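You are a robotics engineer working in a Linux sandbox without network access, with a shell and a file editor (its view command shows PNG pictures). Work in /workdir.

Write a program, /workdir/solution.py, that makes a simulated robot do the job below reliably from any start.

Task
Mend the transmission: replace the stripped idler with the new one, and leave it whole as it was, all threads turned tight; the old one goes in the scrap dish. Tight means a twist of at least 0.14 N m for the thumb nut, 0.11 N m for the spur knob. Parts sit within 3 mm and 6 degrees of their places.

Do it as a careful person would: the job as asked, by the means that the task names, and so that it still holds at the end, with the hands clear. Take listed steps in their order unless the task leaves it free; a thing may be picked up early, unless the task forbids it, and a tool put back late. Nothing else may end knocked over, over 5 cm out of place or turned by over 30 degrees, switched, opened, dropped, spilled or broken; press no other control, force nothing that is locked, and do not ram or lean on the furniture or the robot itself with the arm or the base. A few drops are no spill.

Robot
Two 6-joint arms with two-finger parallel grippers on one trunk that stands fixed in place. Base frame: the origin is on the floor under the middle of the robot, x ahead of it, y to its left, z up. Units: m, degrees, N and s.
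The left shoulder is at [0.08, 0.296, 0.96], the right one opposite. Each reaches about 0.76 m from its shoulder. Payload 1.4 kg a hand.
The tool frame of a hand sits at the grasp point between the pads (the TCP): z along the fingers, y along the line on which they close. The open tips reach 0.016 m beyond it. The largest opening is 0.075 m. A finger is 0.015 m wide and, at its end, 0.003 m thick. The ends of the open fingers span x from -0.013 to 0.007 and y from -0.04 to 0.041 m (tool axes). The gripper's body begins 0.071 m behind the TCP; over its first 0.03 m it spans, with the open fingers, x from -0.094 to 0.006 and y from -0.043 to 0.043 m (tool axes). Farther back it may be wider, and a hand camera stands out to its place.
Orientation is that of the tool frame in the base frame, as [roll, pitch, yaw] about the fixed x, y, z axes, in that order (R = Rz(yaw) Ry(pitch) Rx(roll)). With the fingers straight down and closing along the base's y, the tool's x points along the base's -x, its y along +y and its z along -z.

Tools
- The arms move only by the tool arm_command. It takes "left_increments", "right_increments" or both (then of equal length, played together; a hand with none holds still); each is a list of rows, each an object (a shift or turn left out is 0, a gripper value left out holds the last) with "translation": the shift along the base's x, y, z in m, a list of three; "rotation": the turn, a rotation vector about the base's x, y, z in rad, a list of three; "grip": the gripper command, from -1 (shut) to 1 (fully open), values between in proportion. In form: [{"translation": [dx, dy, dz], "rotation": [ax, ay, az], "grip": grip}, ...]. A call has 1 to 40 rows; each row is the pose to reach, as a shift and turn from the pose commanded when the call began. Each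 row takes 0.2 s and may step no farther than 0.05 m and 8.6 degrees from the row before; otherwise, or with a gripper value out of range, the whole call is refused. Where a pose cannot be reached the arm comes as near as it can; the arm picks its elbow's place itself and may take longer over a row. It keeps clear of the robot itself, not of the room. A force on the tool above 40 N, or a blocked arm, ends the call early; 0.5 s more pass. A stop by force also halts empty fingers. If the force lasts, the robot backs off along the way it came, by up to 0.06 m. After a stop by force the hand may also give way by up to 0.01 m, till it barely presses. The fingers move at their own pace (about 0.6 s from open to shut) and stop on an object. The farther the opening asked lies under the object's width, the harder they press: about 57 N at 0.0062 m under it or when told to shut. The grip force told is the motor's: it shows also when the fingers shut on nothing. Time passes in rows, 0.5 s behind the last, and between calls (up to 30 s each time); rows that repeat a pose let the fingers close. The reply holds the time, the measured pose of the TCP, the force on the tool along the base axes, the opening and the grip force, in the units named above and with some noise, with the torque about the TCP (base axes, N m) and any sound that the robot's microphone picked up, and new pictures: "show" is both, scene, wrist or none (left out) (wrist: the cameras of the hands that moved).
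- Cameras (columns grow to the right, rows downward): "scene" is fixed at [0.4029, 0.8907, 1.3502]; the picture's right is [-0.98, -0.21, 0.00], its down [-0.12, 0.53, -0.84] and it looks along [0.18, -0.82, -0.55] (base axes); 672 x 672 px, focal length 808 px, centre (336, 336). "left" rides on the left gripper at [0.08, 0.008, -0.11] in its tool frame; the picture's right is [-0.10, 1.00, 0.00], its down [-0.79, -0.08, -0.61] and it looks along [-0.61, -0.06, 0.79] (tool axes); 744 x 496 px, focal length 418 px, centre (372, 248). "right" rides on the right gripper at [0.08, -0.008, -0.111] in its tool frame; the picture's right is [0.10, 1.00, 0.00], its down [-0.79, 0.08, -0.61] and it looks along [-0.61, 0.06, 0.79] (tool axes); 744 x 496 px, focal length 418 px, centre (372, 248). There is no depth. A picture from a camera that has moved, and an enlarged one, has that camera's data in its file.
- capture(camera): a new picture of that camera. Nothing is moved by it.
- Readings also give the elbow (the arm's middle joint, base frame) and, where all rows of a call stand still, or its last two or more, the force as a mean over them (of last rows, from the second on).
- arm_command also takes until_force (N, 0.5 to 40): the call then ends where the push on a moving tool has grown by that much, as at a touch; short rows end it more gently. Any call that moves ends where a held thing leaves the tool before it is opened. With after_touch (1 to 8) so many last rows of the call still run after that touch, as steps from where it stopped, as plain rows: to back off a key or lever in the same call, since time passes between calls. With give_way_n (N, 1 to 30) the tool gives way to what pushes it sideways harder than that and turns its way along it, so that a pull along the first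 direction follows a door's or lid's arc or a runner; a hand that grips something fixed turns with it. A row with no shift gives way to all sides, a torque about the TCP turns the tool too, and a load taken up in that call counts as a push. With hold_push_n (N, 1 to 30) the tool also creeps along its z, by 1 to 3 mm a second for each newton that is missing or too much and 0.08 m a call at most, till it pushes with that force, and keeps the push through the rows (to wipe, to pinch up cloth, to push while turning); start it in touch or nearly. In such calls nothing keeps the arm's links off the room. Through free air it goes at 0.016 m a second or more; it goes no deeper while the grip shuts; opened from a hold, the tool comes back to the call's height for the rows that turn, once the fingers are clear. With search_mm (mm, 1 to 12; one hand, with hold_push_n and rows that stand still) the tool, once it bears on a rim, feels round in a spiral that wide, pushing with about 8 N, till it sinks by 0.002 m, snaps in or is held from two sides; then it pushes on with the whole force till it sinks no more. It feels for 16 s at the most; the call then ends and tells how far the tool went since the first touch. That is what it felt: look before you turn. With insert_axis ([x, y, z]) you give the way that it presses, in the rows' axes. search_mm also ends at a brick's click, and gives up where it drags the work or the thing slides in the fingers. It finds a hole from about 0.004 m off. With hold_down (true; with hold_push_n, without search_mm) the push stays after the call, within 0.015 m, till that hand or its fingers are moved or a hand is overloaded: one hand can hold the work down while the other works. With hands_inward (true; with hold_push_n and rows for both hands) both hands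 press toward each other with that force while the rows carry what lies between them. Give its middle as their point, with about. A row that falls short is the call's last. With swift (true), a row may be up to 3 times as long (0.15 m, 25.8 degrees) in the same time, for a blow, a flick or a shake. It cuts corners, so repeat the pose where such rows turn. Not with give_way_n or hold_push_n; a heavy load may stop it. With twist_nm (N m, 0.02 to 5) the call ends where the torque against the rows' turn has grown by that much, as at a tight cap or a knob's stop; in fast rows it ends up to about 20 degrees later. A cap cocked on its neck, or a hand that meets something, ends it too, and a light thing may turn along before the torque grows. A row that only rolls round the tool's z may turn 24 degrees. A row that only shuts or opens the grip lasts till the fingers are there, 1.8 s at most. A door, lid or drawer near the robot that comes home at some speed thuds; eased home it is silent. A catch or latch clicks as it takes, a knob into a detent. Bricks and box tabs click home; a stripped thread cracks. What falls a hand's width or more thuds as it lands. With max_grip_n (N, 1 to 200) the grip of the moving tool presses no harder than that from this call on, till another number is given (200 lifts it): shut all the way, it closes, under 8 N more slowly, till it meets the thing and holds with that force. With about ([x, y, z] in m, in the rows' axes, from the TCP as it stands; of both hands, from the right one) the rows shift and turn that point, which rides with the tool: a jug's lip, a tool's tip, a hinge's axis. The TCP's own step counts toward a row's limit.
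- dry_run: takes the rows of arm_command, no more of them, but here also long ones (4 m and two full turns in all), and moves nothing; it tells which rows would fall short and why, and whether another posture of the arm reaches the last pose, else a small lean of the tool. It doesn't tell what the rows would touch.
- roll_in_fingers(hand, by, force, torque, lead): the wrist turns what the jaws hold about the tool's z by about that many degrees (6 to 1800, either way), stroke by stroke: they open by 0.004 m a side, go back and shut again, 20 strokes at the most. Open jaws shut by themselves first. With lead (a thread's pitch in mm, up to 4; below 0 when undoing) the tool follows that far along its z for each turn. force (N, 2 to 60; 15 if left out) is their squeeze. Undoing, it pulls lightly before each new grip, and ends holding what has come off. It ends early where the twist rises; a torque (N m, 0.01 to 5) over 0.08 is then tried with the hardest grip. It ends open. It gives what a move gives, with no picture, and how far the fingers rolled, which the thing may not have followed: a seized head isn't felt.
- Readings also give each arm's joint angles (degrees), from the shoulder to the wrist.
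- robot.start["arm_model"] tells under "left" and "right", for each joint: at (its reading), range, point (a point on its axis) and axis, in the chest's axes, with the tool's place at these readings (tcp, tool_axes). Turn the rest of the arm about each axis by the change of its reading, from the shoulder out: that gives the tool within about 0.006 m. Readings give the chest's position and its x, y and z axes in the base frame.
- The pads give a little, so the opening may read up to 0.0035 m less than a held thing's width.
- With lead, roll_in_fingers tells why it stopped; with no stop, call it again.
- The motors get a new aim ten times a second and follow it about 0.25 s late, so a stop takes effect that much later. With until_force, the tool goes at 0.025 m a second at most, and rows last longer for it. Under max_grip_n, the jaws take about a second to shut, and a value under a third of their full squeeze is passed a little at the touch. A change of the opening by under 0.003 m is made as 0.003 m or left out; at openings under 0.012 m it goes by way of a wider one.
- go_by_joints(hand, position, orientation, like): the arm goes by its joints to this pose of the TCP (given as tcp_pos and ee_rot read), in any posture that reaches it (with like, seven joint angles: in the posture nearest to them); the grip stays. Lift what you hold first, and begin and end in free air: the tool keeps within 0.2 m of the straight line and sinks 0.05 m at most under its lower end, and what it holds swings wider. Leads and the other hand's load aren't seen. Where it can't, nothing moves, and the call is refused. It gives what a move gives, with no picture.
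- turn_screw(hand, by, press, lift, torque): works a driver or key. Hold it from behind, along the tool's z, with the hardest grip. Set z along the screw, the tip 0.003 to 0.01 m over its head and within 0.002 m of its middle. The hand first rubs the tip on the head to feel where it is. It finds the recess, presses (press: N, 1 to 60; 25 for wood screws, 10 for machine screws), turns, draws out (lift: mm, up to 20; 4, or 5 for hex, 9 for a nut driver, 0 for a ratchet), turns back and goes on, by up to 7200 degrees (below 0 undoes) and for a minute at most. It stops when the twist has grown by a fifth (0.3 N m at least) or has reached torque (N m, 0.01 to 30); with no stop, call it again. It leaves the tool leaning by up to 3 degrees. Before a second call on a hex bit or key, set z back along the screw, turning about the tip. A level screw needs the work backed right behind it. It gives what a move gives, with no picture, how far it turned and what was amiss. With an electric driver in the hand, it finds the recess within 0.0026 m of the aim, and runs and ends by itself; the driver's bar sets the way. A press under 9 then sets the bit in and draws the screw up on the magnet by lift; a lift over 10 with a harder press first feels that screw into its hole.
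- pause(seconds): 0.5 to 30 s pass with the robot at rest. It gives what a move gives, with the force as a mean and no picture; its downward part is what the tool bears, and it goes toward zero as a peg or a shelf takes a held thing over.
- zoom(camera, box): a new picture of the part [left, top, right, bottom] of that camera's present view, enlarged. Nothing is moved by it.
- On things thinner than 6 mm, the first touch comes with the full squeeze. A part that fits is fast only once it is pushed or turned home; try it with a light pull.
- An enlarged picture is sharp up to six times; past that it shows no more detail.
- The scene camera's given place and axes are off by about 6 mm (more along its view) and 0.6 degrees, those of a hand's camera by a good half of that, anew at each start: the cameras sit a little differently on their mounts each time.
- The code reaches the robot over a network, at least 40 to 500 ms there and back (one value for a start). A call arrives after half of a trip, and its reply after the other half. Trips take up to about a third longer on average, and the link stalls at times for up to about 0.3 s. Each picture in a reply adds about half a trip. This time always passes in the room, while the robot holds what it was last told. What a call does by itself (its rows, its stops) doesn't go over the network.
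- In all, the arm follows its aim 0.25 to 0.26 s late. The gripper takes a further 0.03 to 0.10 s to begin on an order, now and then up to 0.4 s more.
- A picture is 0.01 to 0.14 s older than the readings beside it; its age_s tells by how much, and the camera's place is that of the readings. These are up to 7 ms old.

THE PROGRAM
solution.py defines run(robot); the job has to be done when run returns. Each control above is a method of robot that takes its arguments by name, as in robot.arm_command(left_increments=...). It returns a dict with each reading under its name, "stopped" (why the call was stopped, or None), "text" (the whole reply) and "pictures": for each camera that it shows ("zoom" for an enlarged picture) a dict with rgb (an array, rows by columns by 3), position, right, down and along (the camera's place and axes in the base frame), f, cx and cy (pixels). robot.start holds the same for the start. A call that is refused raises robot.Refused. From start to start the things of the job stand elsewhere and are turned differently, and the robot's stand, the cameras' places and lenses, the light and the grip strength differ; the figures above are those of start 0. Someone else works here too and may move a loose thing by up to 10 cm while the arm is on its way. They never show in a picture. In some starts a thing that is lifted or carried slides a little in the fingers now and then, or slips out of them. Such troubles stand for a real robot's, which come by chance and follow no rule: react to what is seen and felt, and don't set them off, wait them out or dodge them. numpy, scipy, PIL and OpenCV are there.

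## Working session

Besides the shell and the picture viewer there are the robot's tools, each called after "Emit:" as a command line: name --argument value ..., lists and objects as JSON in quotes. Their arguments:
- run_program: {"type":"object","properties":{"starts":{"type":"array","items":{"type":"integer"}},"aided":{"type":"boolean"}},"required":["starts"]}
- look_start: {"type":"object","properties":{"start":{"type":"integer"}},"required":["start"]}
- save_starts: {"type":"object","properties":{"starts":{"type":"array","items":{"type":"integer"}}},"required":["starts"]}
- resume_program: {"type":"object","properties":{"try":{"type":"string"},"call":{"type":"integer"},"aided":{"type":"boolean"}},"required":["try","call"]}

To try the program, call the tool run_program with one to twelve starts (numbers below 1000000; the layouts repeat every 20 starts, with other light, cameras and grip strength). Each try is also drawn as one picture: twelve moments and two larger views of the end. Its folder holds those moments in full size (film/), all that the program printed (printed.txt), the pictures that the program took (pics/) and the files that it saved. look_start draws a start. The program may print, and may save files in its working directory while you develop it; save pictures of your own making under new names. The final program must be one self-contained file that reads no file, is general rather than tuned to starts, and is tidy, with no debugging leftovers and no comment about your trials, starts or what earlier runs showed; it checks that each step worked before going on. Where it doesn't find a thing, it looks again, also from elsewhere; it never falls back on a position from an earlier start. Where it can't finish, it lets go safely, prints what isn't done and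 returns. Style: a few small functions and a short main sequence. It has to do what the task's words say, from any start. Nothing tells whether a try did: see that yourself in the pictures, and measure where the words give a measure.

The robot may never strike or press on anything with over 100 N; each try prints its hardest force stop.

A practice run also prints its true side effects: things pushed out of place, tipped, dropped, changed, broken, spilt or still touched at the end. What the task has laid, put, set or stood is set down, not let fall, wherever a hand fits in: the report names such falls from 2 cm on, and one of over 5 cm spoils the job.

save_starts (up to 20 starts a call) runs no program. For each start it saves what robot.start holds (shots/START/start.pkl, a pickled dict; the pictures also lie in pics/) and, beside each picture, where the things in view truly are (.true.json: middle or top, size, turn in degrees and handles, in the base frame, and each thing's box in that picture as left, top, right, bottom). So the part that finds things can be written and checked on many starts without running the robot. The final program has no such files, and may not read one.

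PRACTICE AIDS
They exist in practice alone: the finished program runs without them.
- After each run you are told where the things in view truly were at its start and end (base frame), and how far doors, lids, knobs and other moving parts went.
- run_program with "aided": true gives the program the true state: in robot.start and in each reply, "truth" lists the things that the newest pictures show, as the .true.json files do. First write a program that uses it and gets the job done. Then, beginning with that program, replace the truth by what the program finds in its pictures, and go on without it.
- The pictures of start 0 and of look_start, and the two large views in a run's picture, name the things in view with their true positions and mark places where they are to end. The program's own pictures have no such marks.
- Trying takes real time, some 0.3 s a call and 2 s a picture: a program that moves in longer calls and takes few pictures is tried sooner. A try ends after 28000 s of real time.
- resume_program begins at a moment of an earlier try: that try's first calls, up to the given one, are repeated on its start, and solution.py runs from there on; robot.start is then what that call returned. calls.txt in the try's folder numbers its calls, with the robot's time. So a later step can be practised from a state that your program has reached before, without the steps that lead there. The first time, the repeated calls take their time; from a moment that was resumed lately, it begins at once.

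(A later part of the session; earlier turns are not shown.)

Emit:
run_program --starts '[172,173,174,175,176,177,178,179,180,181,182,183]'

```text
start 172: the program ran to its end; ended at 3648 s after 1308 calls; force stops 0; side effects: none; picture: runs/073_start172/film.png
truly, at the start (base frame, m): idler middle [0.247, 0.083, 0.749], turned -60.0 degrees; transmission cover middle [0.41, 0.202, 0.775], turned -90.0 degrees; spur gear middle [0.41, 0.232, 0.796], turned -90.0 degrees; thumb nut middle [0.41, 0.272, 0.793], turned -90.0 degrees; thumb nut middle [0.41, 0.132, 0.793], turned -90.0 degrees; spur knob middle [0.41, 0.232, 0.81], turned -90.0 degrees; gear scrap top [0.389, -0.059, 0.744], turned -88.0 degrees; scrap dish middle [0.389, -0.059, 0.752], turned -88.0 degrees
truly, at the end (base frame, m): top gear middle [0.41, 0.232, 0.78], turned -89.0 degrees; transmission cover middle [0.409, 0.201, 0.775], turned -90.0 degrees; spur gear middle [0.303, 0.187, 0.747], turned -75.0 degrees; thumb nut middle [0.41, 0.272, 0.793], turned -38.0 degrees; thumb nut middle [0.41, 0.132, 0.794], turned 91.0 degrees; spur knob middle [0.308, 0.253, 0.747], turned 165.0 degrees; stripped idler middle [0.393, -0.064, 0.753], turned -33.0 degrees; gear scrap top [0.389, -0.059, 0.744], turned -88.0 degrees
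Trouble: the fingers missed the right thumb nut
Trouble: the left arm stopped in row 1 (left hand): the held thing left the tool; the commanded pose is now the measured one
Trouble: the right thumb nut did not sit well in the fingers
Trouble: the right thumb nut does not get tight on its seat
Trouble: the right thumb nut does not get tight on its seat
Trouble: the right thumb nut does not get tight on its seat
Trouble: the right thumb nut does not get tight on its seat
Trouble: the right thumb nut does not get tight on its seat
Trouble: the right thumb nut does not get tight on its seat
Not done: fit the right thumb nut, fit the spur gear, fit the spur knob

start 173: the program ran to its end; ended at 1776 s after 880 calls; force stops 0; side effects: none; picture: runs/073_start173/film.png
truly, at the start (base frame, m): idler middle [0.301, 0.028, 0.749], turned -29.0 degrees; transmission cover middle [0.51, 0.052, 0.775], turned -90.0 degrees; spur gear middle [0.51, 0.082, 0.796], turned -90.0 degrees; thumb nut middle [0.51, 0.122, 0.793], turned -90.0 degrees; thumb nut middle [0.51, -0.018, 0.793], turned -90.0 degrees; spur knob middle [0.51, 0.082, 0.81], turned -90.0 degrees; gear scrap top [0.392, -0.148, 0.744], turned -89.0 degrees; scrap dish middle [0.392, -0.148, 0.752], turned -89.0 degrees; leaflet middle [0.709, 0.022, 0.873], turned -78.0 degrees
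truly, at the end (base frame, m): transmission cover middle [0.51, 0.051, 0.775], turned -90.0 degrees; spur gear middle [0.51, 0.082, 0.796], turned -88.0 degrees; thumb nut middle [0.51, 0.122, 0.793], turned -42.0 degrees; thumb nut middle [0.51, -0.018, 0.793], turned -114.0 degrees; spur knob middle [0.51, 0.082, 0.81], turned -149.0 degrees; stripped idler middle [0.395, -0.148, 0.753], turned -48.0 degrees; gear scrap top [0.392, -0.148, 0.744], turned -89.0 degrees; scrap dish middle [0.392, -0.148, 0.752], turned -89.0 degrees

start 174: the program ran to its end; ended at 1732 s after 831 calls; force stops 0; side effects: none; picture: runs/073_start174/film.png
truly, at the start (base frame, m): idler middle [0.486, -0.082, 0.749], turned -120.0 degrees; transmission cover middle [0.51, 0.202, 0.775], turned -90.0 degrees; spur gear middle [0.51, 0.232, 0.796], turned -90.0 degrees; thumb nut middle [0.51, 0.272, 0.793], turned -90.0 degrees; thumb nut middle [0.51, 0.132, 0.793], turned -90.0 degrees; spur knob middle [0.51, 0.232, 0.81], turned -90.0 degrees; gear scrap top [0.647, -0.078, 0.744], turned -55.0 degrees; leaflet middle [0.697, 0.335, 0.873], turned -79.0 degrees
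truly, at the end (base frame, m): transmission cover middle [0.511, 0.202, 0.775], turned -90.0 degrees; spur gear middle [0.51, 0.232, 0.796], turned -89.0 degrees; thumb nut middle [0.51, 0.272, 0.793], turned -36.0 degrees; thumb nut middle [0.51, 0.132, 0.793], turned -40.0 degrees; spur knob middle [0.51, 0.232, 0.81], turned -12.0 degrees; stripped idler middle [0.656, -0.079, 0.753], turned -49.0 degrees; gear scrap top [0.647, -0.078, 0.744], turned -55.0 degrees; leaflet middle [0.697, 0.335, 0.873], turned -79.0 degrees

start 175: the program ran to its end; ended at 1737 s after 729 calls; force stops 0; side effects: none; picture: runs/073_start175/film.png
truly, at the start (base frame, m): idler middle [0.319, 0.121, 0.749], turned 6.0 degrees; transmission cover middle [0.41, 0.252, 0.775], turned -90.0 degrees; spur gear middle [0.41, 0.282, 0.796], turned -90.0 degrees; thumb nut middle [0.41, 0.322, 0.793], turned -90.0 degrees; thumb nut middle [0.41, 0.182, 0.793], turned -90.0 degrees; spur knob middle [0.41, 0.282, 0.81], turned -90.0 degrees; gear scrap top [0.341, -0.007, 0.744], turned -100.0 degrees; scrap dish middle [0.341, -0.007, 0.752], turned -100.0 degrees; leaflet middle [0.669, 0.292, 0.873], turned -109.0 degrees
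truly, at the end (base frame, m): transmission cover middle [0.41, 0.252, 0.775], turned -90.0 degrees; spur gear middle [0.41, 0.282, 0.796], turned -88.0 degrees; thumb nut middle [0.41, 0.322, 0.793], turned -38.0 degrees; thumb nut middle [0.41, 0.182, 0.793], turned -180.0 degrees; spur knob middle [0.41, 0.282, 0.81], turned -157.0 degrees; stripped idler middle [0.341, -0.012, 0.753], turned -34.0 degrees; gear scrap top [0.341, -0.007, 0.744], turned -100.0 degrees; leaflet middle [0.669, 0.292, 0.873], turned -109.0 degrees

start 176: the program ran to its end; ended at 1678 s after 830 calls; force stops 0; side effects: none; picture: runs/073_start176/film.png
truly, at the start (base frame, m): idler middle [0.637, 0.087, 0.749], turned -51.0 degrees; transmission cover middle [0.51, 0.202, 0.775], turned -90.0 degrees; spur gear middle [0.51, 0.232, 0.796], turned -90.0 degrees; thumb nut middle [0.51, 0.272, 0.793], turned -90.0 degrees; spur knob middle [0.51, 0.232, 0.81], turned -90.0 degrees; gear scrap top [0.422, -0.015, 0.744], turned -148.0 degrees; scrap dish middle [0.422, -0.015, 0.752], turned -148.0 degrees
truly, at the end (base frame, m): transmission cover middle [0.51, 0.203, 0.775], turned -90.0 degrees; spur gear middle [0.51, 0.232, 0.796], turned -88.0 degrees; thumb nut middle [0.51, 0.272, 0.793], turned -35.0 degrees; thumb nut middle [0.51, 0.132, 0.793], turned -41.0 degrees; spur knob middle [0.51, 0.232, 0.81], turned -19.0 degrees; stripped idler middle [0.425, -0.016, 0.753], turned -35.0 degrees; gear scrap top [0.422, -0.015, 0.744], turned -148.0 degrees

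start 177: the program ran to its end; ended at 1747 s after 710 calls; force stops 0; side effects: none; picture: runs/073_start177/film.png
truly, at the start (base frame, m): idler middle [0.475, -0.024, 0.749], turned 135.0 degrees; transmission cover middle [0.41, 0.152, 0.775], turned -90.0 degrees; spur gear middle [0.41, 0.182, 0.796], turned -90.0 degrees; thumb nut middle [0.41, 0.222, 0.793], turned -90.0 degrees; thumb nut middle [0.41, 0.082, 0.793], turned -90.0 degrees; spur knob middle [0.41, 0.182, 0.81], turned -90.0 degrees; gear scrap top [0.33, -0.097, 0.744], turned -86.0 degrees; scrap dish middle [0.33, -0.097, 0.752], turned -86.0 degrees
truly, at the end (base frame, m): transmission cover middle [0.41, 0.152, 0.775], turned -90.0 degrees; spur gear middle [0.409, 0.182, 0.796], turned -88.0 degrees; thumb nut middle [0.41, 0.222, 0.793], turned -36.0 degrees; thumb nut middle [0.41, 0.082, 0.793], turned -35.0 degrees; spur knob middle [0.41, 0.182, 0.81], turned -151.0 degrees; stripped idler middle [0.332, -0.104, 0.753], turned -48.0 degrees; gear scrap top [0.33, -0.097, 0.744], turned -86.0 degrees; scrap dish middle [0.33, -0.097, 0.752], turned -86.0 degrees

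start 178: the program ran to its end; ended at 1864 s after 761 calls; force stops 0; side effects: none; picture: runs/073_start178/film.png
truly, at the start (base frame, m): idler middle [0.467, -0.032, 0.749], turned -162.0 degrees; transmission cover middle [0.46, 0.202, 0.775], turned -90.0 degrees; spur gear middle [0.46, 0.232, 0.796], turned -90.0 degrees; thumb nut middle [0.46, 0.272, 0.793], turned -90.0 degrees; thumb nut middle [0.46, 0.132, 0.793], turned -90.0 degrees; spur knob middle [0.46, 0.232, 0.81], turned -90.0 degrees; gear scrap top [0.306, 0.076, 0.744], turned 54.0 degrees; scrap dish middle [0.306, 0.076, 0.752], turned 54.0 degrees
truly, at the end (base frame, m): transmission cover middle [0.46, 0.203, 0.775], turned -90.0 degrees; spur gear middle [0.46, 0.233, 0.796], turned -88.0 degrees; thumb nut middle [0.46, 0.272, 0.793], turned -33.0 degrees; thumb nut middle [0.46, 0.132, 0.793], turned -36.0 degrees; spur knob middle [0.46, 0.232, 0.81], turned -8.0 degrees; scrap dish middle [0.307, 0.075, 0.752], turned 54.0 degrees

start 179: the program ran to its end; ended at 1687 s after 782 calls; force stops 0; side effects: none; picture: runs/073_start179/film.png
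truly, at the start (base frame, m): idler middle [0.495, 0.158, 0.749], turned -149.0 degrees; transmission cover middle [0.36, 0.152, 0.775], turned -90.0 degrees; spur gear middle [0.36, 0.182, 0.796], turned -90.0 degrees; thumb nut middle [0.36, 0.222, 0.793], turned -90.0 degrees; thumb nut middle [0.36, 0.082, 0.793], turned -90.0 degrees; spur knob middle [0.36, 0.182, 0.81], turned -90.0 degrees; gear scrap top [0.337, -0.056, 0.744], turned 111.0 degrees; scrap dish middle [0.337, -0.056, 0.752], turned 111.0 degrees; leaflet middle [0.642, 0.23, 0.873], turned -94.0 degrees
truly, at the end (base frame, m): transmission cover middle [0.36, 0.153, 0.775], turned -90.0 degrees; spur gear middle [0.359, 0.182, 0.796], turned -88.0 degrees; thumb nut middle [0.36, 0.222, 0.793], turned -35.0 degrees; thumb nut middle [0.36, 0.082, 0.793], turned -167.0 degrees; spur knob middle [0.36, 0.182, 0.81], turned -146.0 degrees; stripped idler middle [0.341, -0.062, 0.753], turned -33.0 degrees; gear scrap top [0.337, -0.056, 0.744], turned 111.0 degrees; leaflet middle [0.642, 0.23, 0.873], turned -94.0 degrees

start 180: the program ran to its end; ended at 1834 s after 912 calls; force stops 0; side effects: none; picture: runs/073_start180/film.png
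truly, at the start (base frame, m): idler middle [0.559, 0.036, 0.749], turned 127.0 degrees; transmission cover middle [0.56, 0.202, 0.775], turned -90.0 degrees; spur gear middle [0.56, 0.232, 0.796], turned -90.0 degrees; thumb nut middle [0.56, 0.272, 0.793], turned -90.0 degrees; thumb nut middle [0.56, 0.132, 0.793], turned -90.0 degrees; spur knob middle [0.56, 0.232, 0.81], turned -90.0 degrees; gear scrap top [0.528, -0.086, 0.744], turned -138.0 degrees; scrap dish middle [0.528, -0.086, 0.752], turned -138.0 degrees
truly, at the end (base frame, m): transmission cover middle [0.561, 0.202, 0.775], turned -90.0 degrees; spur gear middle [0.56, 0.232, 0.796], turned -88.0 degrees; thumb nut middle [0.56, 0.272, 0.793], turned -47.0 degrees; thumb nut middle [0.56, 0.132, 0.793], turned -168.0 degrees; spur knob middle [0.56, 0.232, 0.81], turned -147.0 degrees; stripped idler middle [0.534, -0.084, 0.753], turned -50.0 degrees; gear scrap top [0.529, -0.085, 0.744], turned -138.0 degrees

start 181: the program ran to its end; ended at 1682 s after 803 calls; force stops 0; side effects: none; picture: runs/073_start181/film.png
truly, at the start (base frame, m): idler middle [0.286, 0.04, 0.749], turned -134.0 degrees; transmission cover middle [0.41, 0.102, 0.775], turned -90.0 degrees; spur gear middle [0.41, 0.132, 0.796], turned -90.0 degrees; thumb nut middle [0.41, 0.172, 0.793], turned -90.0 degrees; thumb nut middle [0.41, 0.032, 0.793], turned -90.0 degrees; spur knob middle [0.41, 0.132, 0.81], turned -90.0 degrees; gear scrap top [0.442, -0.207, 0.744], turned -76.0 degrees; scrap dish middle [0.442, -0.207, 0.752], turned -76.0 degrees; leaflet middle [0.712, 0.115, 0.873], turned -74.0 degrees
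truly, at the end (base frame, m): transmission cover middle [0.41, 0.101, 0.775], turned -90.0 degrees; spur gear middle [0.41, 0.132, 0.796], turned -88.0 degrees; thumb nut middle [0.41, 0.172, 0.793], turned -35.0 degrees; thumb nut middle [0.41, 0.032, 0.793], turned -36.0 degrees; spur knob middle [0.41, 0.132, 0.81], turned -22.0 degrees; stripped idler middle [0.447, -0.209, 0.753], turned -48.0 degrees; gear scrap top [0.442, -0.207, 0.744], turned -76.0 degrees; scrap dish middle [0.442, -0.207, 0.752], turned -76.0 degrees

start 182: the program ran to its end; ended at 1695 s after 873 calls; force stops 0; side effects: none; picture: runs/073_start182/film.png
truly, at the start (base frame, m): idler middle [0.333, -0.038, 0.749], turned -23.0 degrees; transmission cover middle [0.51, 0.102, 0.775], turned -90.0 degrees; spur gear middle [0.51, 0.132, 0.796], turned -90.0 degrees; thumb nut middle [0.51, 0.172, 0.793], turned -90.0 degrees; thumb nut middle [0.51, 0.032, 0.793], turned -90.0 degrees; spur knob middle [0.51, 0.132, 0.81], turned -90.0 degrees; gear scrap top [0.524, -0.21, 0.744], turned -91.0 degrees; scrap dish middle [0.524, -0.21, 0.752], turned -91.0 degrees
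truly, at the end (base frame, m): transmission cover middle [0.511, 0.102, 0.775], turned -90.0 degrees; spur gear middle [0.511, 0.132, 0.796], turned -88.0 degrees; thumb nut middle [0.51, 0.172, 0.793], turned -49.0 degrees; thumb nut middle [0.51, 0.032, 0.793], turned -40.0 degrees; spur knob middle [0.51, 0.132, 0.81], turned -11.0 degrees; stripped idler middle [0.53, -0.213, 0.753], turned -63.0 degrees; gear scrap top [0.525, -0.21, 0.744], turned -91.0 degrees; scrap dish middle [0.525, -0.21, 0.752], turned -91.0 degrees
Trouble: the fingers missed the spur gear

start 183: the program ran to its end; ended at 1615 s after 811 calls; force stops 0; side effects: none; picture: runs/073_start183/film.png
truly, at the start (base frame, m): idler middle [0.337, 0.302, 0.749], turned -113.0 degrees; transmission cover middle [0.51, 0.202, 0.775], turned -90.0 degrees; spur gear middle [0.51, 0.232, 0.796], turned -90.0 degrees; thumb nut middle [0.51, 0.272, 0.793], turned -90.0 degrees; thumb nut middle [0.51, 0.132, 0.793], turned -90.0 degrees; spur knob middle [0.51, 0.232, 0.81], turned -90.0 degrees; gear scrap top [0.498, -0.032, 0.744], turned 52.0 degrees; scrap dish middle [0.498, -0.032, 0.752], turned 52.0 degrees
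truly, at the end (base frame, m): transmission cover middle [0.511, 0.202, 0.775], turned -90.0 degrees; spur gear middle [0.51, 0.232, 0.796], turned -89.0 degrees; thumb nut middle [0.51, 0.272, 0.793], turned -37.0 degrees; thumb nut middle [0.51, 0.132, 0.793], turned -37.0 degrees; spur knob middle [0.51, 0.232, 0.81], turned -12.0 degrees; stripped idler middle [0.502, -0.036, 0.753], turned -33.0 degrees; gear scrap top [0.498, -0.032, 0.744], turned 52.0 degrees
```

```bash
cd /workdir && ls runs/073_start172 | head; cat runs/073_start172/printed.txt; ls runs/073_start172/pics | wc -l; sed -n 520,1000p solution.py
```

```text
calls.txt
film
film.png
pics
printed.txt
solution.py
Trouble: the fingers missed the right thumb nut
Trouble: the left arm stopped in row 1 (left hand): the held thing left the tool; the commanded pose is now the measured one
Trouble: the right thumb nut did not sit well in the fingers
Trouble: the right thumb nut does not get tight on its seat
Trouble: the right thumb nut does not get tight on its seat
Trouble: the right thumb nut does not get tight on its seat
Trouble: the right thumb nut does not get tight on its seat
Trouble: the right thumb nut does not get tight on its seat
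Trouble: the right thumb nut does not get tight on its seat
Not done: fit the right thumb nut, fit the spur gear, fit the spur knob
236

    @property
    def load(self):
        return self.tool @ self.held

    def order(self, target, press):
        """The pose to command so that the tool truly gets to the target, and presses straight down there (N)."""
        angles = self.solve(target)[0]
        tool, rate = self.forward(angles)
        return self.forward(angles - self.errors - press * rate[2] / STIFFNESS)[0] @ inv(tool) @ self.box @ target

    def go(self, *steps, speed=1., press=0., **options):
        """Runs through steps, each a pose for the tool or an opening of the jaws. True if twist_nm ended them."""
        rows, last = [], self.command
        for step in steps:
            if np.ndim(step):
                way, self.aim = gap(last, self.order(step, press)), step
                count = int(max(norm(way[:3]) / 0.04 / speed, norm(way[3:]) / 0.145)) + 1
                rows += [(moved(last, way * (i + 1) / count), {}) for i in range(count)]
                last = rows[-1][0]
            else:
                rows.append((last, {'grip': 2 * step / OPEN - 1}))
        for first in range(0, len(rows), 40):
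            batch = rows[first:first + 40]
            increments = [{**increment(self.command, at), **more} for at, more in batch]
            reply = self.robot.arm_command(**{self.side + '_increments': increments}, **options)
            self.note(reply)
            self.command = batch[-1][0]
            if reply['stopped'] or 'out of reach' in reply['text']:
                self.command, self.aim = self.read, self.tool
                if 'torque grew' in reply['text']:
                    return True
                self.caution += 0 if reply['stopped'] else 8 * MM
                raise Mishap(f'the {self.side} arm ' + (reply['stopped'] or 'fell short'))
        if self.part and self.is_empty():
            raise Mishap(f'the {self.part.name} is not in the fingers')
        return False

    def is_empty(self):
        return self.width < (4 * MM if self.part.dropped else 0.6 * self.part.width)

    def anchor(self):
        """Commands the present aim outright, so that later increments count from a known pose."""
        angles = Rotation.from_matrix(self.command[:3, :3]).as_euler('xyz', degrees=True)
        self.note(self.robot.go_by_joints(hand=self.side, position=self.command[:3, 3].tolist(),
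                                          orientation=angles.tolist(), like=self.posture))

    def settle(self, target, within=MM, tries=12, axes=(1, 1, 0.6)):
        """Nudges the aim until the tool is at the target despite sag and friction."""
        for _ in range(tries):
            miss = gap(self.tool, target) * (*axes, 1, 1, 1)
            if norm(miss * np.repeat([1, 0.04], 3)) < within:
                break
            self.go(moved(self.aim, 0.55 * gap(self.tool, target) * (*np.sign(axes), 1, 1, 1)))

    def shoot(self, around, radius):
        if around is None:
            return Picture(self.robot.capture(camera=self.side)['pictures'][self.side])
        point = apply(inv(self.tool @ self.lens), around)
        half = self.size * np.clip(self.f * radius / point[2] / self.size[1], 1 / 12, 1 / 2)
        middle = np.clip(self.f * point[:2] / point[2] + self.size / 2, half, self.size - half)
        box = np.r_[middle - half, middle + half].round().astype(int)
        return Picture(self.robot.zoom(camera=self.side, box=box.tolist())['pictures']['zoom'])

    def look(self, around=None, radius=None):
        """A picture from the hand's camera at rest, enlarged around a point if one is given, with the hand masked."""
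        picture = self.shoot(around, radius)
        for _ in range(4):
            if norm(gap(self.read @ self.mount, picture.pose)[:3]) < 1.5 * MM:
                break
            self.note(self.robot.pause(seconds=0.5))
            picture = self.shoot(around, radius)
        self.read = picture.pose @ inv(self.mount)
        if around is None and not self.knows_lens:
            self.find_lens(picture)
        picture.pose = self.tool @ self.lens
        picture.hide(apply(inv(self.lens), BODY))
        for side in (-1, 1):
            picture.hide(apply(inv(self.lens), (np.vstack([FINGER, ROOT]) + Y * self.width / 2) * (1, side, 1)))
        return picture

    def find_lens(self, picture):
        """Learns from the fingers' contours where the camera truly sits on the hand."""
        view, share = fit(picture, lambda view: finger_edges(self.width), [inv(self.lens)], GRASP, (4 * MM, 0.001), 40)
        if share > 0.8:
            self.lens, self.knows_lens = inv(view), True

    def learn(self, seen):
        """Updates the joints' errors and the gearbox's pose from where the gearbox seems to be."""
        tool = self.box @ self.tool
        miss = gap(tool, self.box @ inv(seen) @ self.tool)
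        rate = np.zeros((6, 10))
        rate[:, :6] = self.forward(self.angles + self.errors)[1]
        rate[:3, 6:9], rate[:, 9] = -np.eye(3), -np.r_[np.cross(Z, (tool - self.box)[:3, 3]), Z]
        doubt = self.doubt + np.diag(np.r_[np.full(6, 0.003), np.zeros(4)] ** 2)
        gain = doubt @ rate.T @ inv(rate @ doubt @ rate.T + np.diag(np.repeat([0.2 * MM, 0.002], 3) ** 2))
        step, self.doubt = gain @ miss, doubt - gain @ rate @ doubt
        self.errors, self.box = self.errors + step[:6], moved(self.box, np.r_[step[6:9], Z * step[9]])
        self.lessons += 1


# ---------------------------------------------------------------- the bench: getting about and finding things

CARRY = 0.105  # the pads' height at which a held part clears the gearbox
LEANS = (20, 25, 15, 30, 10, 35)
CELL = 5 * MM
GRID = np.stack(np.meshgrid(np.arange(-0.3, 0.2, CELL), np.arange(-0.4, 0.4, CELL), [0.], indexing='ij'), -1)[:, :, 0]
STATIONS = np.array([(x, y, TABLE) for x in (0.44, 0.3, 0.58, 0.22) for y in (0.15, -0.08, 0.36, -0.3)])  # base frame
AROUND = np.vstack([np.eye(3), -np.eye(3)])
SIGHT_LINE = np.array([0, -0.28, 1])  # the camera's ray through the part of its picture that the fingers leave free


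class Bench:
    def __init__(self, robot):
        self.left, self.right = self.arms = Arm(robot, 'left'), Arm(robot, 'right')
        self.active = self.right
        self.parts, self.dish = make_parts(), Dish('scrap dish')
        self.bare = np.zeros(GRID.shape[:2], bool)

    def gearbox(self):
        return BASE + [solid for part in self.parts if part.fitted for solid in part.placed()]

    def loose(self, *but):
        apart = (*but, self.left.part, self.right.part)
        return [thing for thing in (*self.parts, self.dish)
                if thing.place is not None and not thing.fitted and thing not in apart]

    def solids(self, *but):
        return self.gearbox() + [solid for thing in self.loose(*but) for solid in thing.placed()]

    def holder(self, part):
        return next((arm for arm in self.arms if arm.part is part), None)


def raised(hand, height=CARRY):
    return shifted(hand, Z * max(0, height - apply(hand, GRASP)[2]))


def unstretched(arm, hand):
    """The pose, drawn toward the shoulder as far as it takes to keep the elbow bent: a straight arm swings and jams."""
    inward = (apply(inv(arm.box), arm.points[0]) - hand[:3, 3]) * (1, 1, 0)
    nearer = (shifted(hand, by * inward / norm(inward)) for by in np.arange(0, 0.05, 2 * MM))
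    return next((near for near in nearer if arm.bend(near) > 38), hand)


def lift(arm, height=CARRY, speed=0.15):
    arm.go(unstretched(arm, raised(arm.aim, height)), speed=speed)


def can_work(arm, hand, bend=42):
    return arm.reaches(hand, bend) and arm.reaches(raised(hand), bend - 14)


def can_just_work(arm, hand):
    """Whether the robot itself finds a pose in reach, with some play, and the camera is ahead of the trunk there."""
    sides = (shifted(hand, np.array([side, 0, -1]) * (5 * MM + arm.caution)) for side in (-1, 1))
    start = unstretched(arm, raised(arm.aim))
    return (arm.box @ hand @ arm.lens)[0, 3] > TRUNK and arm.could_run(start, raised(hand), *sides)


def travel(arm, target, *first):
    """Goes to a pose at the height for carrying, turning the wrist the way that it has room for."""
    start, end = raised(arm.aim), raised(target)
    half = (spin_of(end) - spin_of(start)) / 2
    near, far = turned(start, start[:3, 3], half), turned(end, end[:3, 3], -half)
    start, *onward = (unstretched(arm, hand) for hand in (start, moved(near, gap(near, far) / 2), end, target))
    arm.go(start, *first, *onward)


def rest(arm):
    travel(arm, inv(arm.box) @ hand_at(np.array([0.29, 0.45 if arm.side == 'left' else -0.45, TABLE + 0.2]), 0, 12))


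def use(bench, arm):
    """Takes the other arm out of the way."""
    if bench.active is not arm:
        rest(bench.active)
        bench.active = arm
    return arm


def easy_yaws(arm, point, yaws=None):
    """Yaws for the hand at a point, the easiest for the arm first."""
    way = point - apply(inv(arm.box), arm.points[0])
    bearing = np.degrees(np.arctan2(way[1], way[0]))
    return sorted((yaw for yaw in yaws or range(-120, 121, 15) if abs(yaw - bearing) < 115),
                  key=lambda yaw: abs(yaw - 0.7 * bearing))


def viewpoint(arm, point, distance):
    """A pose from which the arm's camera sees a point of the table, or None."""
    for leans, yaw in product(((12, 20, 30, 3), (-12, -25)), easy_yaws(arm, point)[:9]):
        for lean in leans:
            hand = hand_at(np.zeros(3), yaw, lean)
            hand = shifted(hand, point - apply(hand @ arm.lens, distance * SIGHT_LINE / norm(SIGHT_LINE)))
            if apply(hand, GRASP)[2] >= CARRY and arm.reaches(hand):
                return hand
    return None


def hide(picture, points):
    picture.hide(apply(inv(picture.pose), points))


def hide_lookalikes(bench, picture, thing):
    for other in (*bench.parts, bench.dish):
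        if other is not thing and other.colour == thing.colour and other.place is not None:
            hide(picture, apply(other.place, other.corners))


def hide_held(arm, picture, corners, margin):
    hide(picture, apply(arm.load, [corner + side for corner in corners for side in AROUND * margin]))


def sight(bench, arm):
    """Takes a picture. Where it shows the gearbox, the arm learns from it where its hand truly is."""
    picture = arm.look()
    if arm.part:
        hide_held(arm, picture, arm.part.corners, (18 if arm.part.dropped else 6) * MM)
    if picture.shows(picture.project(apply(inv(picture.pose), BASE[2].corners()))).mean() > 0.2:
        spread, search = ((0.02, 0.06), 0.12) if arm.lessons < 2 else ((4 * MM, 0.015), 8 * MM)
        seen, share = locate(picture, bench.gearbox(), [np.eye(4)], spread, search)
        if share > 0.6:
            arm.learn(seen)
            picture.pose = arm.tool @ arm.lens
    return picture


def glimpse(bench, arm):
    """Has the arm learn from the little of the gearbox that shows past a large part in its hand."""
    picture = arm.look()
    for solid in arm.part.solids:
        hide_held(arm, picture, solid.corners(), 2.5 * MM)
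    seen, share = locate(picture, bench.gearbox(), [np.eye(4)], (4 * MM, 0.015), 8 * MM)
    if share > 0.9:
        arm.learn(seen)


def clearance(things):
    """How far each point of the grid lies from these things."""
    return np.min([np.ones(GRID.shape[:2]), *(norm(GRID - t.place[:3, 3], axis=-1) - t.radius for t in things)], axis=0)


def scan(bench, arm):
    """Takes a picture and notes where it shows bare table. A part that lies there for now takes nothing from that."""
    picture = sight(bench, arm)
    pixels = picture.project(apply(inv(picture.pose), GRID))
    steep = norm((GRID - picture.pose[:3, 3])[..., :2], axis=-1) < 1.8 * picture.pose[2, 3]
    wood = cv2.medianBlur((picture.colours() == WOOD).astype(np.uint8), 5)
    bare = (picture.sample(wood, pixels) > 0) | bench.bare & (clearance(bench.loose(bench.dish)) < 0.015)
    bench.bare = np.where(picture.shows(pixels) & steep, bare, bench.bare)
    return picture


def scan_at(bench, arm, point, distance):
    """Goes to scan a point of the table, if the arm can."""
    view = viewpoint(arm, np.array(point), distance)
    if view is None:
        return None
    travel(use(bench, arm), view)
    return scan(bench, arm)


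def find_gearbox(bench):
    arm, spur = use(bench, bench.left), bench.parts[1]
    for station in STATIONS:
        view = viewpoint(arm, apply(inv(arm.box), station), 0.36)
        if view is None:
            continue
        travel(arm, view)
        picture = arm.look()
        for point in blobs(picture, spur.colour, spur.seat[2, 3], spur.radius, on_wood=False):
            guesses = [pose(point) @ spin(yaw) @ pose(-spur.seat[:3, 3] * (1, 1, 0)) for yaw in range(0, 360, 15)]
            seen, share = locate(picture, bench.gearbox(), guesses, (0.01, 0.05), 0.015)
            if share > 0.7:
                level = levelled(seen)
                arm.box, arm.aim = arm.box @ level, inv(level) @ arm.aim
                arm.learn(inv(level) @ seen)
                return
    raise Mishap('the gearbox was not found')


def survey(bench):
    """Has both arms look at the gearbox and at the table about it from several sides."""
    left, right = bench.arms
    for point in ((-0.02, 0.16, 0), (-0.08, 0.03, 0)):
        scan_at(bench, left, point, 0.33)
    for point, yaw in (((-0.05, 0, 0.11), -20), ((0, 0.03, 0.11), -70)):
        for hand in [hand for lean in LEANS if left.reaches(hand := hand_at(np.array(point), yaw, lean))][:1]:
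            travel(use(bench, left), hand)
            scan(bench, left)
    right.box, right.doubt[6:, 6:] = left.box, left.doubt[6:, 6:]
    right.aim = right.tool
    for distance in (0.5, 0.42, 0.34, 0.26):
        scan_at(bench, right, (0, -0.04, 0), distance)


def spins(place, period, step):
    """Guesses at the turn of a thing that is the same again after its period."""
    return [place @ spin(angle) for angle in np.arange(-period / 2, period / 2 - 0.1, step)] if period else [place]


def inspect(arm, part, guess, spread, search, ground=WOOD, hidden=()):
    """The pose of a part from an enlarged picture, or None."""
    picture = arm.look(apply(guess, 0.7 * part.height * Z), part.radius + search + 4 * MM)
    for solid in hidden:
        hide(picture, solid.corners())
    pitch = part.teeth and 360 / part.teeth
    place, share = locate(picture, part.detail, spins(guess, pitch, pitch / 6), spread, search, ground)
    if share < part.likeness:
        return None
    if isinstance(part, Spur):
        bore = locate(picture, HEXAGON, spins(place, 60, 10), (0.2 * MM, 0.03), 0.3 * MM)[0]
        place = place @ spin(spin_of(inv(place) @ bore))
    return place


def spot(bench, arm, picture, thing):
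    """Notes where the picture shows a loose thing, and tells whether it does."""
    hide(picture, BASE[0].corners())
    hide(picture, np.vstack([solid.corners() for solid in bench.gearbox()[2:]]))
    hide_lookalikes(bench, picture, thing)
    turns = [spin(angle) for angle in (range(-90, 90, 12) if thing.oblong else [0])]
    before = spin(0 if thing.place is None else spin_of(thing.place))
    fits = [locate(picture, thing.solids, [pose(point) @ before @ more for more in turns], (6 * MM, 0.04),
                   0.6 * thing.radius) for point in blobs(picture, thing.colour, 0.7 * thing.height, thing.radius)]
    for place, share in sorted(fits, key=lambda found: -found[1]):
        if share > 0.55 and (thing.oblong or inspect(arm, thing, place, (6 * MM, 0.04), 4 * MM) is not None):
            top = picture.project(apply(inv(picture.pose) @ place, thing.height * Z))
            thing.place = pose(picture.at_height(top, thing.height) * (1, 1, 0)) @ spin(spin_of(place))
            return True
    return False


def tour(bench, start):
    """A point of the table and then all stations, the nearest to it first."""
    stations = [apply(inv(bench.left.box), station) * (1, 1, 0) for station in STATIONS]
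    return sorted([start, *stations], key=lambda point: norm(point - start))


def search(bench, thing, spot=spot):
    """Looks for a loose thing where it was last, then from station to station."""
    last = np.array([-0.05, -0.15, 0]) if thing.place is None else thing.place[:3, 3] * (1, 1, 0)
    for point in tour(bench, last):
        for arm in sorted(bench.arms, key=lambda arm: arm is not bench.active):
            picture = scan_at(bench, arm, point, 0.33)
            if picture and spot(bench, arm, picture, thing):
                return
            if picture:
                break
    thing.dropped = True
    raise Mishap(f'the {thing.name} was not found')


# ---------------------------------------------------------------- choosing how to hold

def is_clear(arm, hand, opening, solids):
    """Whether the open hand and its camera's view of the pads stay clear of some solids."""
    outline = np.vstack([finger_edges(opening)[::4, :3], BODY, CAMERA, np.linspace(GRASP, arm.lens[:3, 3], 30)[4:]])
    return not any(solid.covers(apply(hand, outline), 5 * MM) for solid in solids)


def stances(bench, ways, part, point, yaws=None, test=can_work, but=None):
    """Yields for each way (arm, lean) that has one a pose in which it holds the part with its foot on the point."""
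    solids = bench.solids(part, but)
    for arm, lean in ways:
        for yaw in yaws or easy_yaws(arm, point)[:11]:
            hand = hand_at(point + part.grasp, yaw, lean)
            if is_clear(arm, hand, part.opening, solids) and test(arm, hand):
                yield arm, lean, hand
                break


def best_stances(bench, takers, *where, **more):
    """Easy stances, first those of the takers and with a well bent elbow; failing these, one at the edge of reach."""
    easy = [(arm, lean) for lean in (*LEANS, 40) for arm in bench.arms if (arm, lean) not in takers]
    edge = [(arm, lean) for lean in (0, -15, -30, 40, 10, 30, 45) for arm in bench.arms]
    found = stances(bench, takers + easy, *where, **more)
    return (sorted(found, key=lambda stance: (stance[:2] not in takers, stance[0].bend(stance[2]) < 50))
            or list(islice(stances(bench, edge, *where, test=can_just_work, **more), 1)))


def grip_yaws(part):
    """The yaws from which a part with flats can be gripped, first the one that keeps its turn. Else None."""
    if part.period < 60:
        return None
    steps = sorted(range(-120, 121, part.period) if part.period < 360 else [0], key=abs)
    return [(spin_of(part.place) + part.yaws[0] + step + 180) % 360 - 180 for step in steps]


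def seat_yaws(arm, lean, part, bend=42):
    return [yaw for yaw in part.yaws if can_work(arm, hand_at(apply(part.seat, part.grasp), yaw, lean), bend)]


def fitters(bench, part):
    """The ways (arm, lean) to work on the part at its seat, the best first."""
    for bend in (42, 40, 38, 36):
        counts = {lean: min(len(seat_yaws(bench.left, lean, part, bend)), 8) for lean in LEANS}
        if any(counts.values()):
            return [(bench.left, lean) for lean in sorted(LEANS, key=lambda lean: -counts[lean])
                    if counts[lean] > 0.6 * max(counts.values())]
    raise Mishap(f'the seat of the {part.name} is out of reach')


def room(bench):
    """How far each point of the grid lies from all that is not bare table."""
    free = cv2.distanceTransform(np.pad(bench.bare, 1).astype(np.uint8), cv2.DIST_L2, 5)[1:-1, 1:-1] * CELL
    return np.minimum(free, clearance(bench.loose()))


def parking(bench, arm, part, takers):
    """A cell of the grid where the held part has room and one of the takers can reach it, and a yaw for the hand."""
    best = (-0.1, 0.05, 0) if takers[0][0] is arm else apply(inv(arm.box), (0.33, 0, TABLE))
    backward = part.oblong and arm.held[1, 0] < 0  # then it is turned far, to be taken from its other end next
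    for margin in (25 * MM, 12 * MM):
        cells = [tuple(3 * cell) for cell in np.argwhere(room(bench)[::3, ::3] > part.radius + margin)]
        for cell in sorted(cells, key=lambda cell: norm(GRID[cell] - best)):
            yaws = easy_yaws(arm, GRID[cell])[::-1] if backward else None
            for *_, hand in stances(bench, [(arm, arm.lean)], part, GRID[cell], yaws):
                if any(stances(bench, takers[:3], part, GRID[cell])):
                    return cell, spin_of(hand)
    return None, None


# ---------------------------------------------------------------- picking up and setting down

SHUT = 0.


def ease(arm):
    """Takes most of the pressure off the fingers, short of lifting them."""
    arm.go(shifted(arm.aim, 0.8 * (arm.tool - arm.aim)[2, 3] * Z))


def close_in(arm, hand, on_face=False):
    """Lowers the open fingers about a part, on a gear until their tips rest on its face."""
    above = shifted(hand, 0.013 * Z)
    arm.go(above)
    arm.settle(above, 1.3 * MM)
    arm.go(shifted(arm.aim, -0.013 * Z), speed=0.15)
    arm.settle(hand, tries=8, axes=(1, 1, 0 if on_face else 0.6))
    if on_face:
        arm.go(shifted(arm.aim, -7 * MM * Z), speed=0.1)
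        ease(arm)


def grip(arm, part, place):
    """Shuts the fingers on a part that stands at this place."""
    arm.go(SHUT, max_grip_n=50)
    if abs(arm.width - part.width) > 2.5 * MM:
        raise Mishap(f'the fingers missed the {part.name}')
    held = inv(arm.tool) @ place
    arm.part, arm.held = part, shifted(held, -Y * apply(held, part.grasp)[1])


def check_grip(arm):
    """Looks how the part now sits in the fingers, and tells whether it was made out."""
    place = inspect(arm, arm.part, arm.load, (2 * MM, 0.05), 6 * MM, GREY)
    if place is not None:
        arm.held = inv(arm.tool) @ place
    return place is not None


def release(arm):
    part, arm.part = arm.part, None
    arm.go(arm.aim, arm.aim, max(part.opening, arm.width + 8 * MM))
    arm.go(shifted(arm.aim, 0.03 * Z))


def carrying(arm, place, yaw, period=0):
    """The tool's pose, at about this yaw, that has the held part at a place, but for a turn by its period."""
    angle = yaw - spin_of(place @ inv(arm.held))
    angle = (angle + 180) % 360 - 180
    return place @ spin(round(angle / period) * period if period else angle) @ inv(arm.held)


def pick(bench, part, takers):
    """Picks a part off the table. If it is no longer where it was, it is only looked for."""
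    choices = best_stances(bench, takers, part, part.place[:3, 3], grip_yaws(part))
    if not choices:
        return turn_over(bench, part)
```

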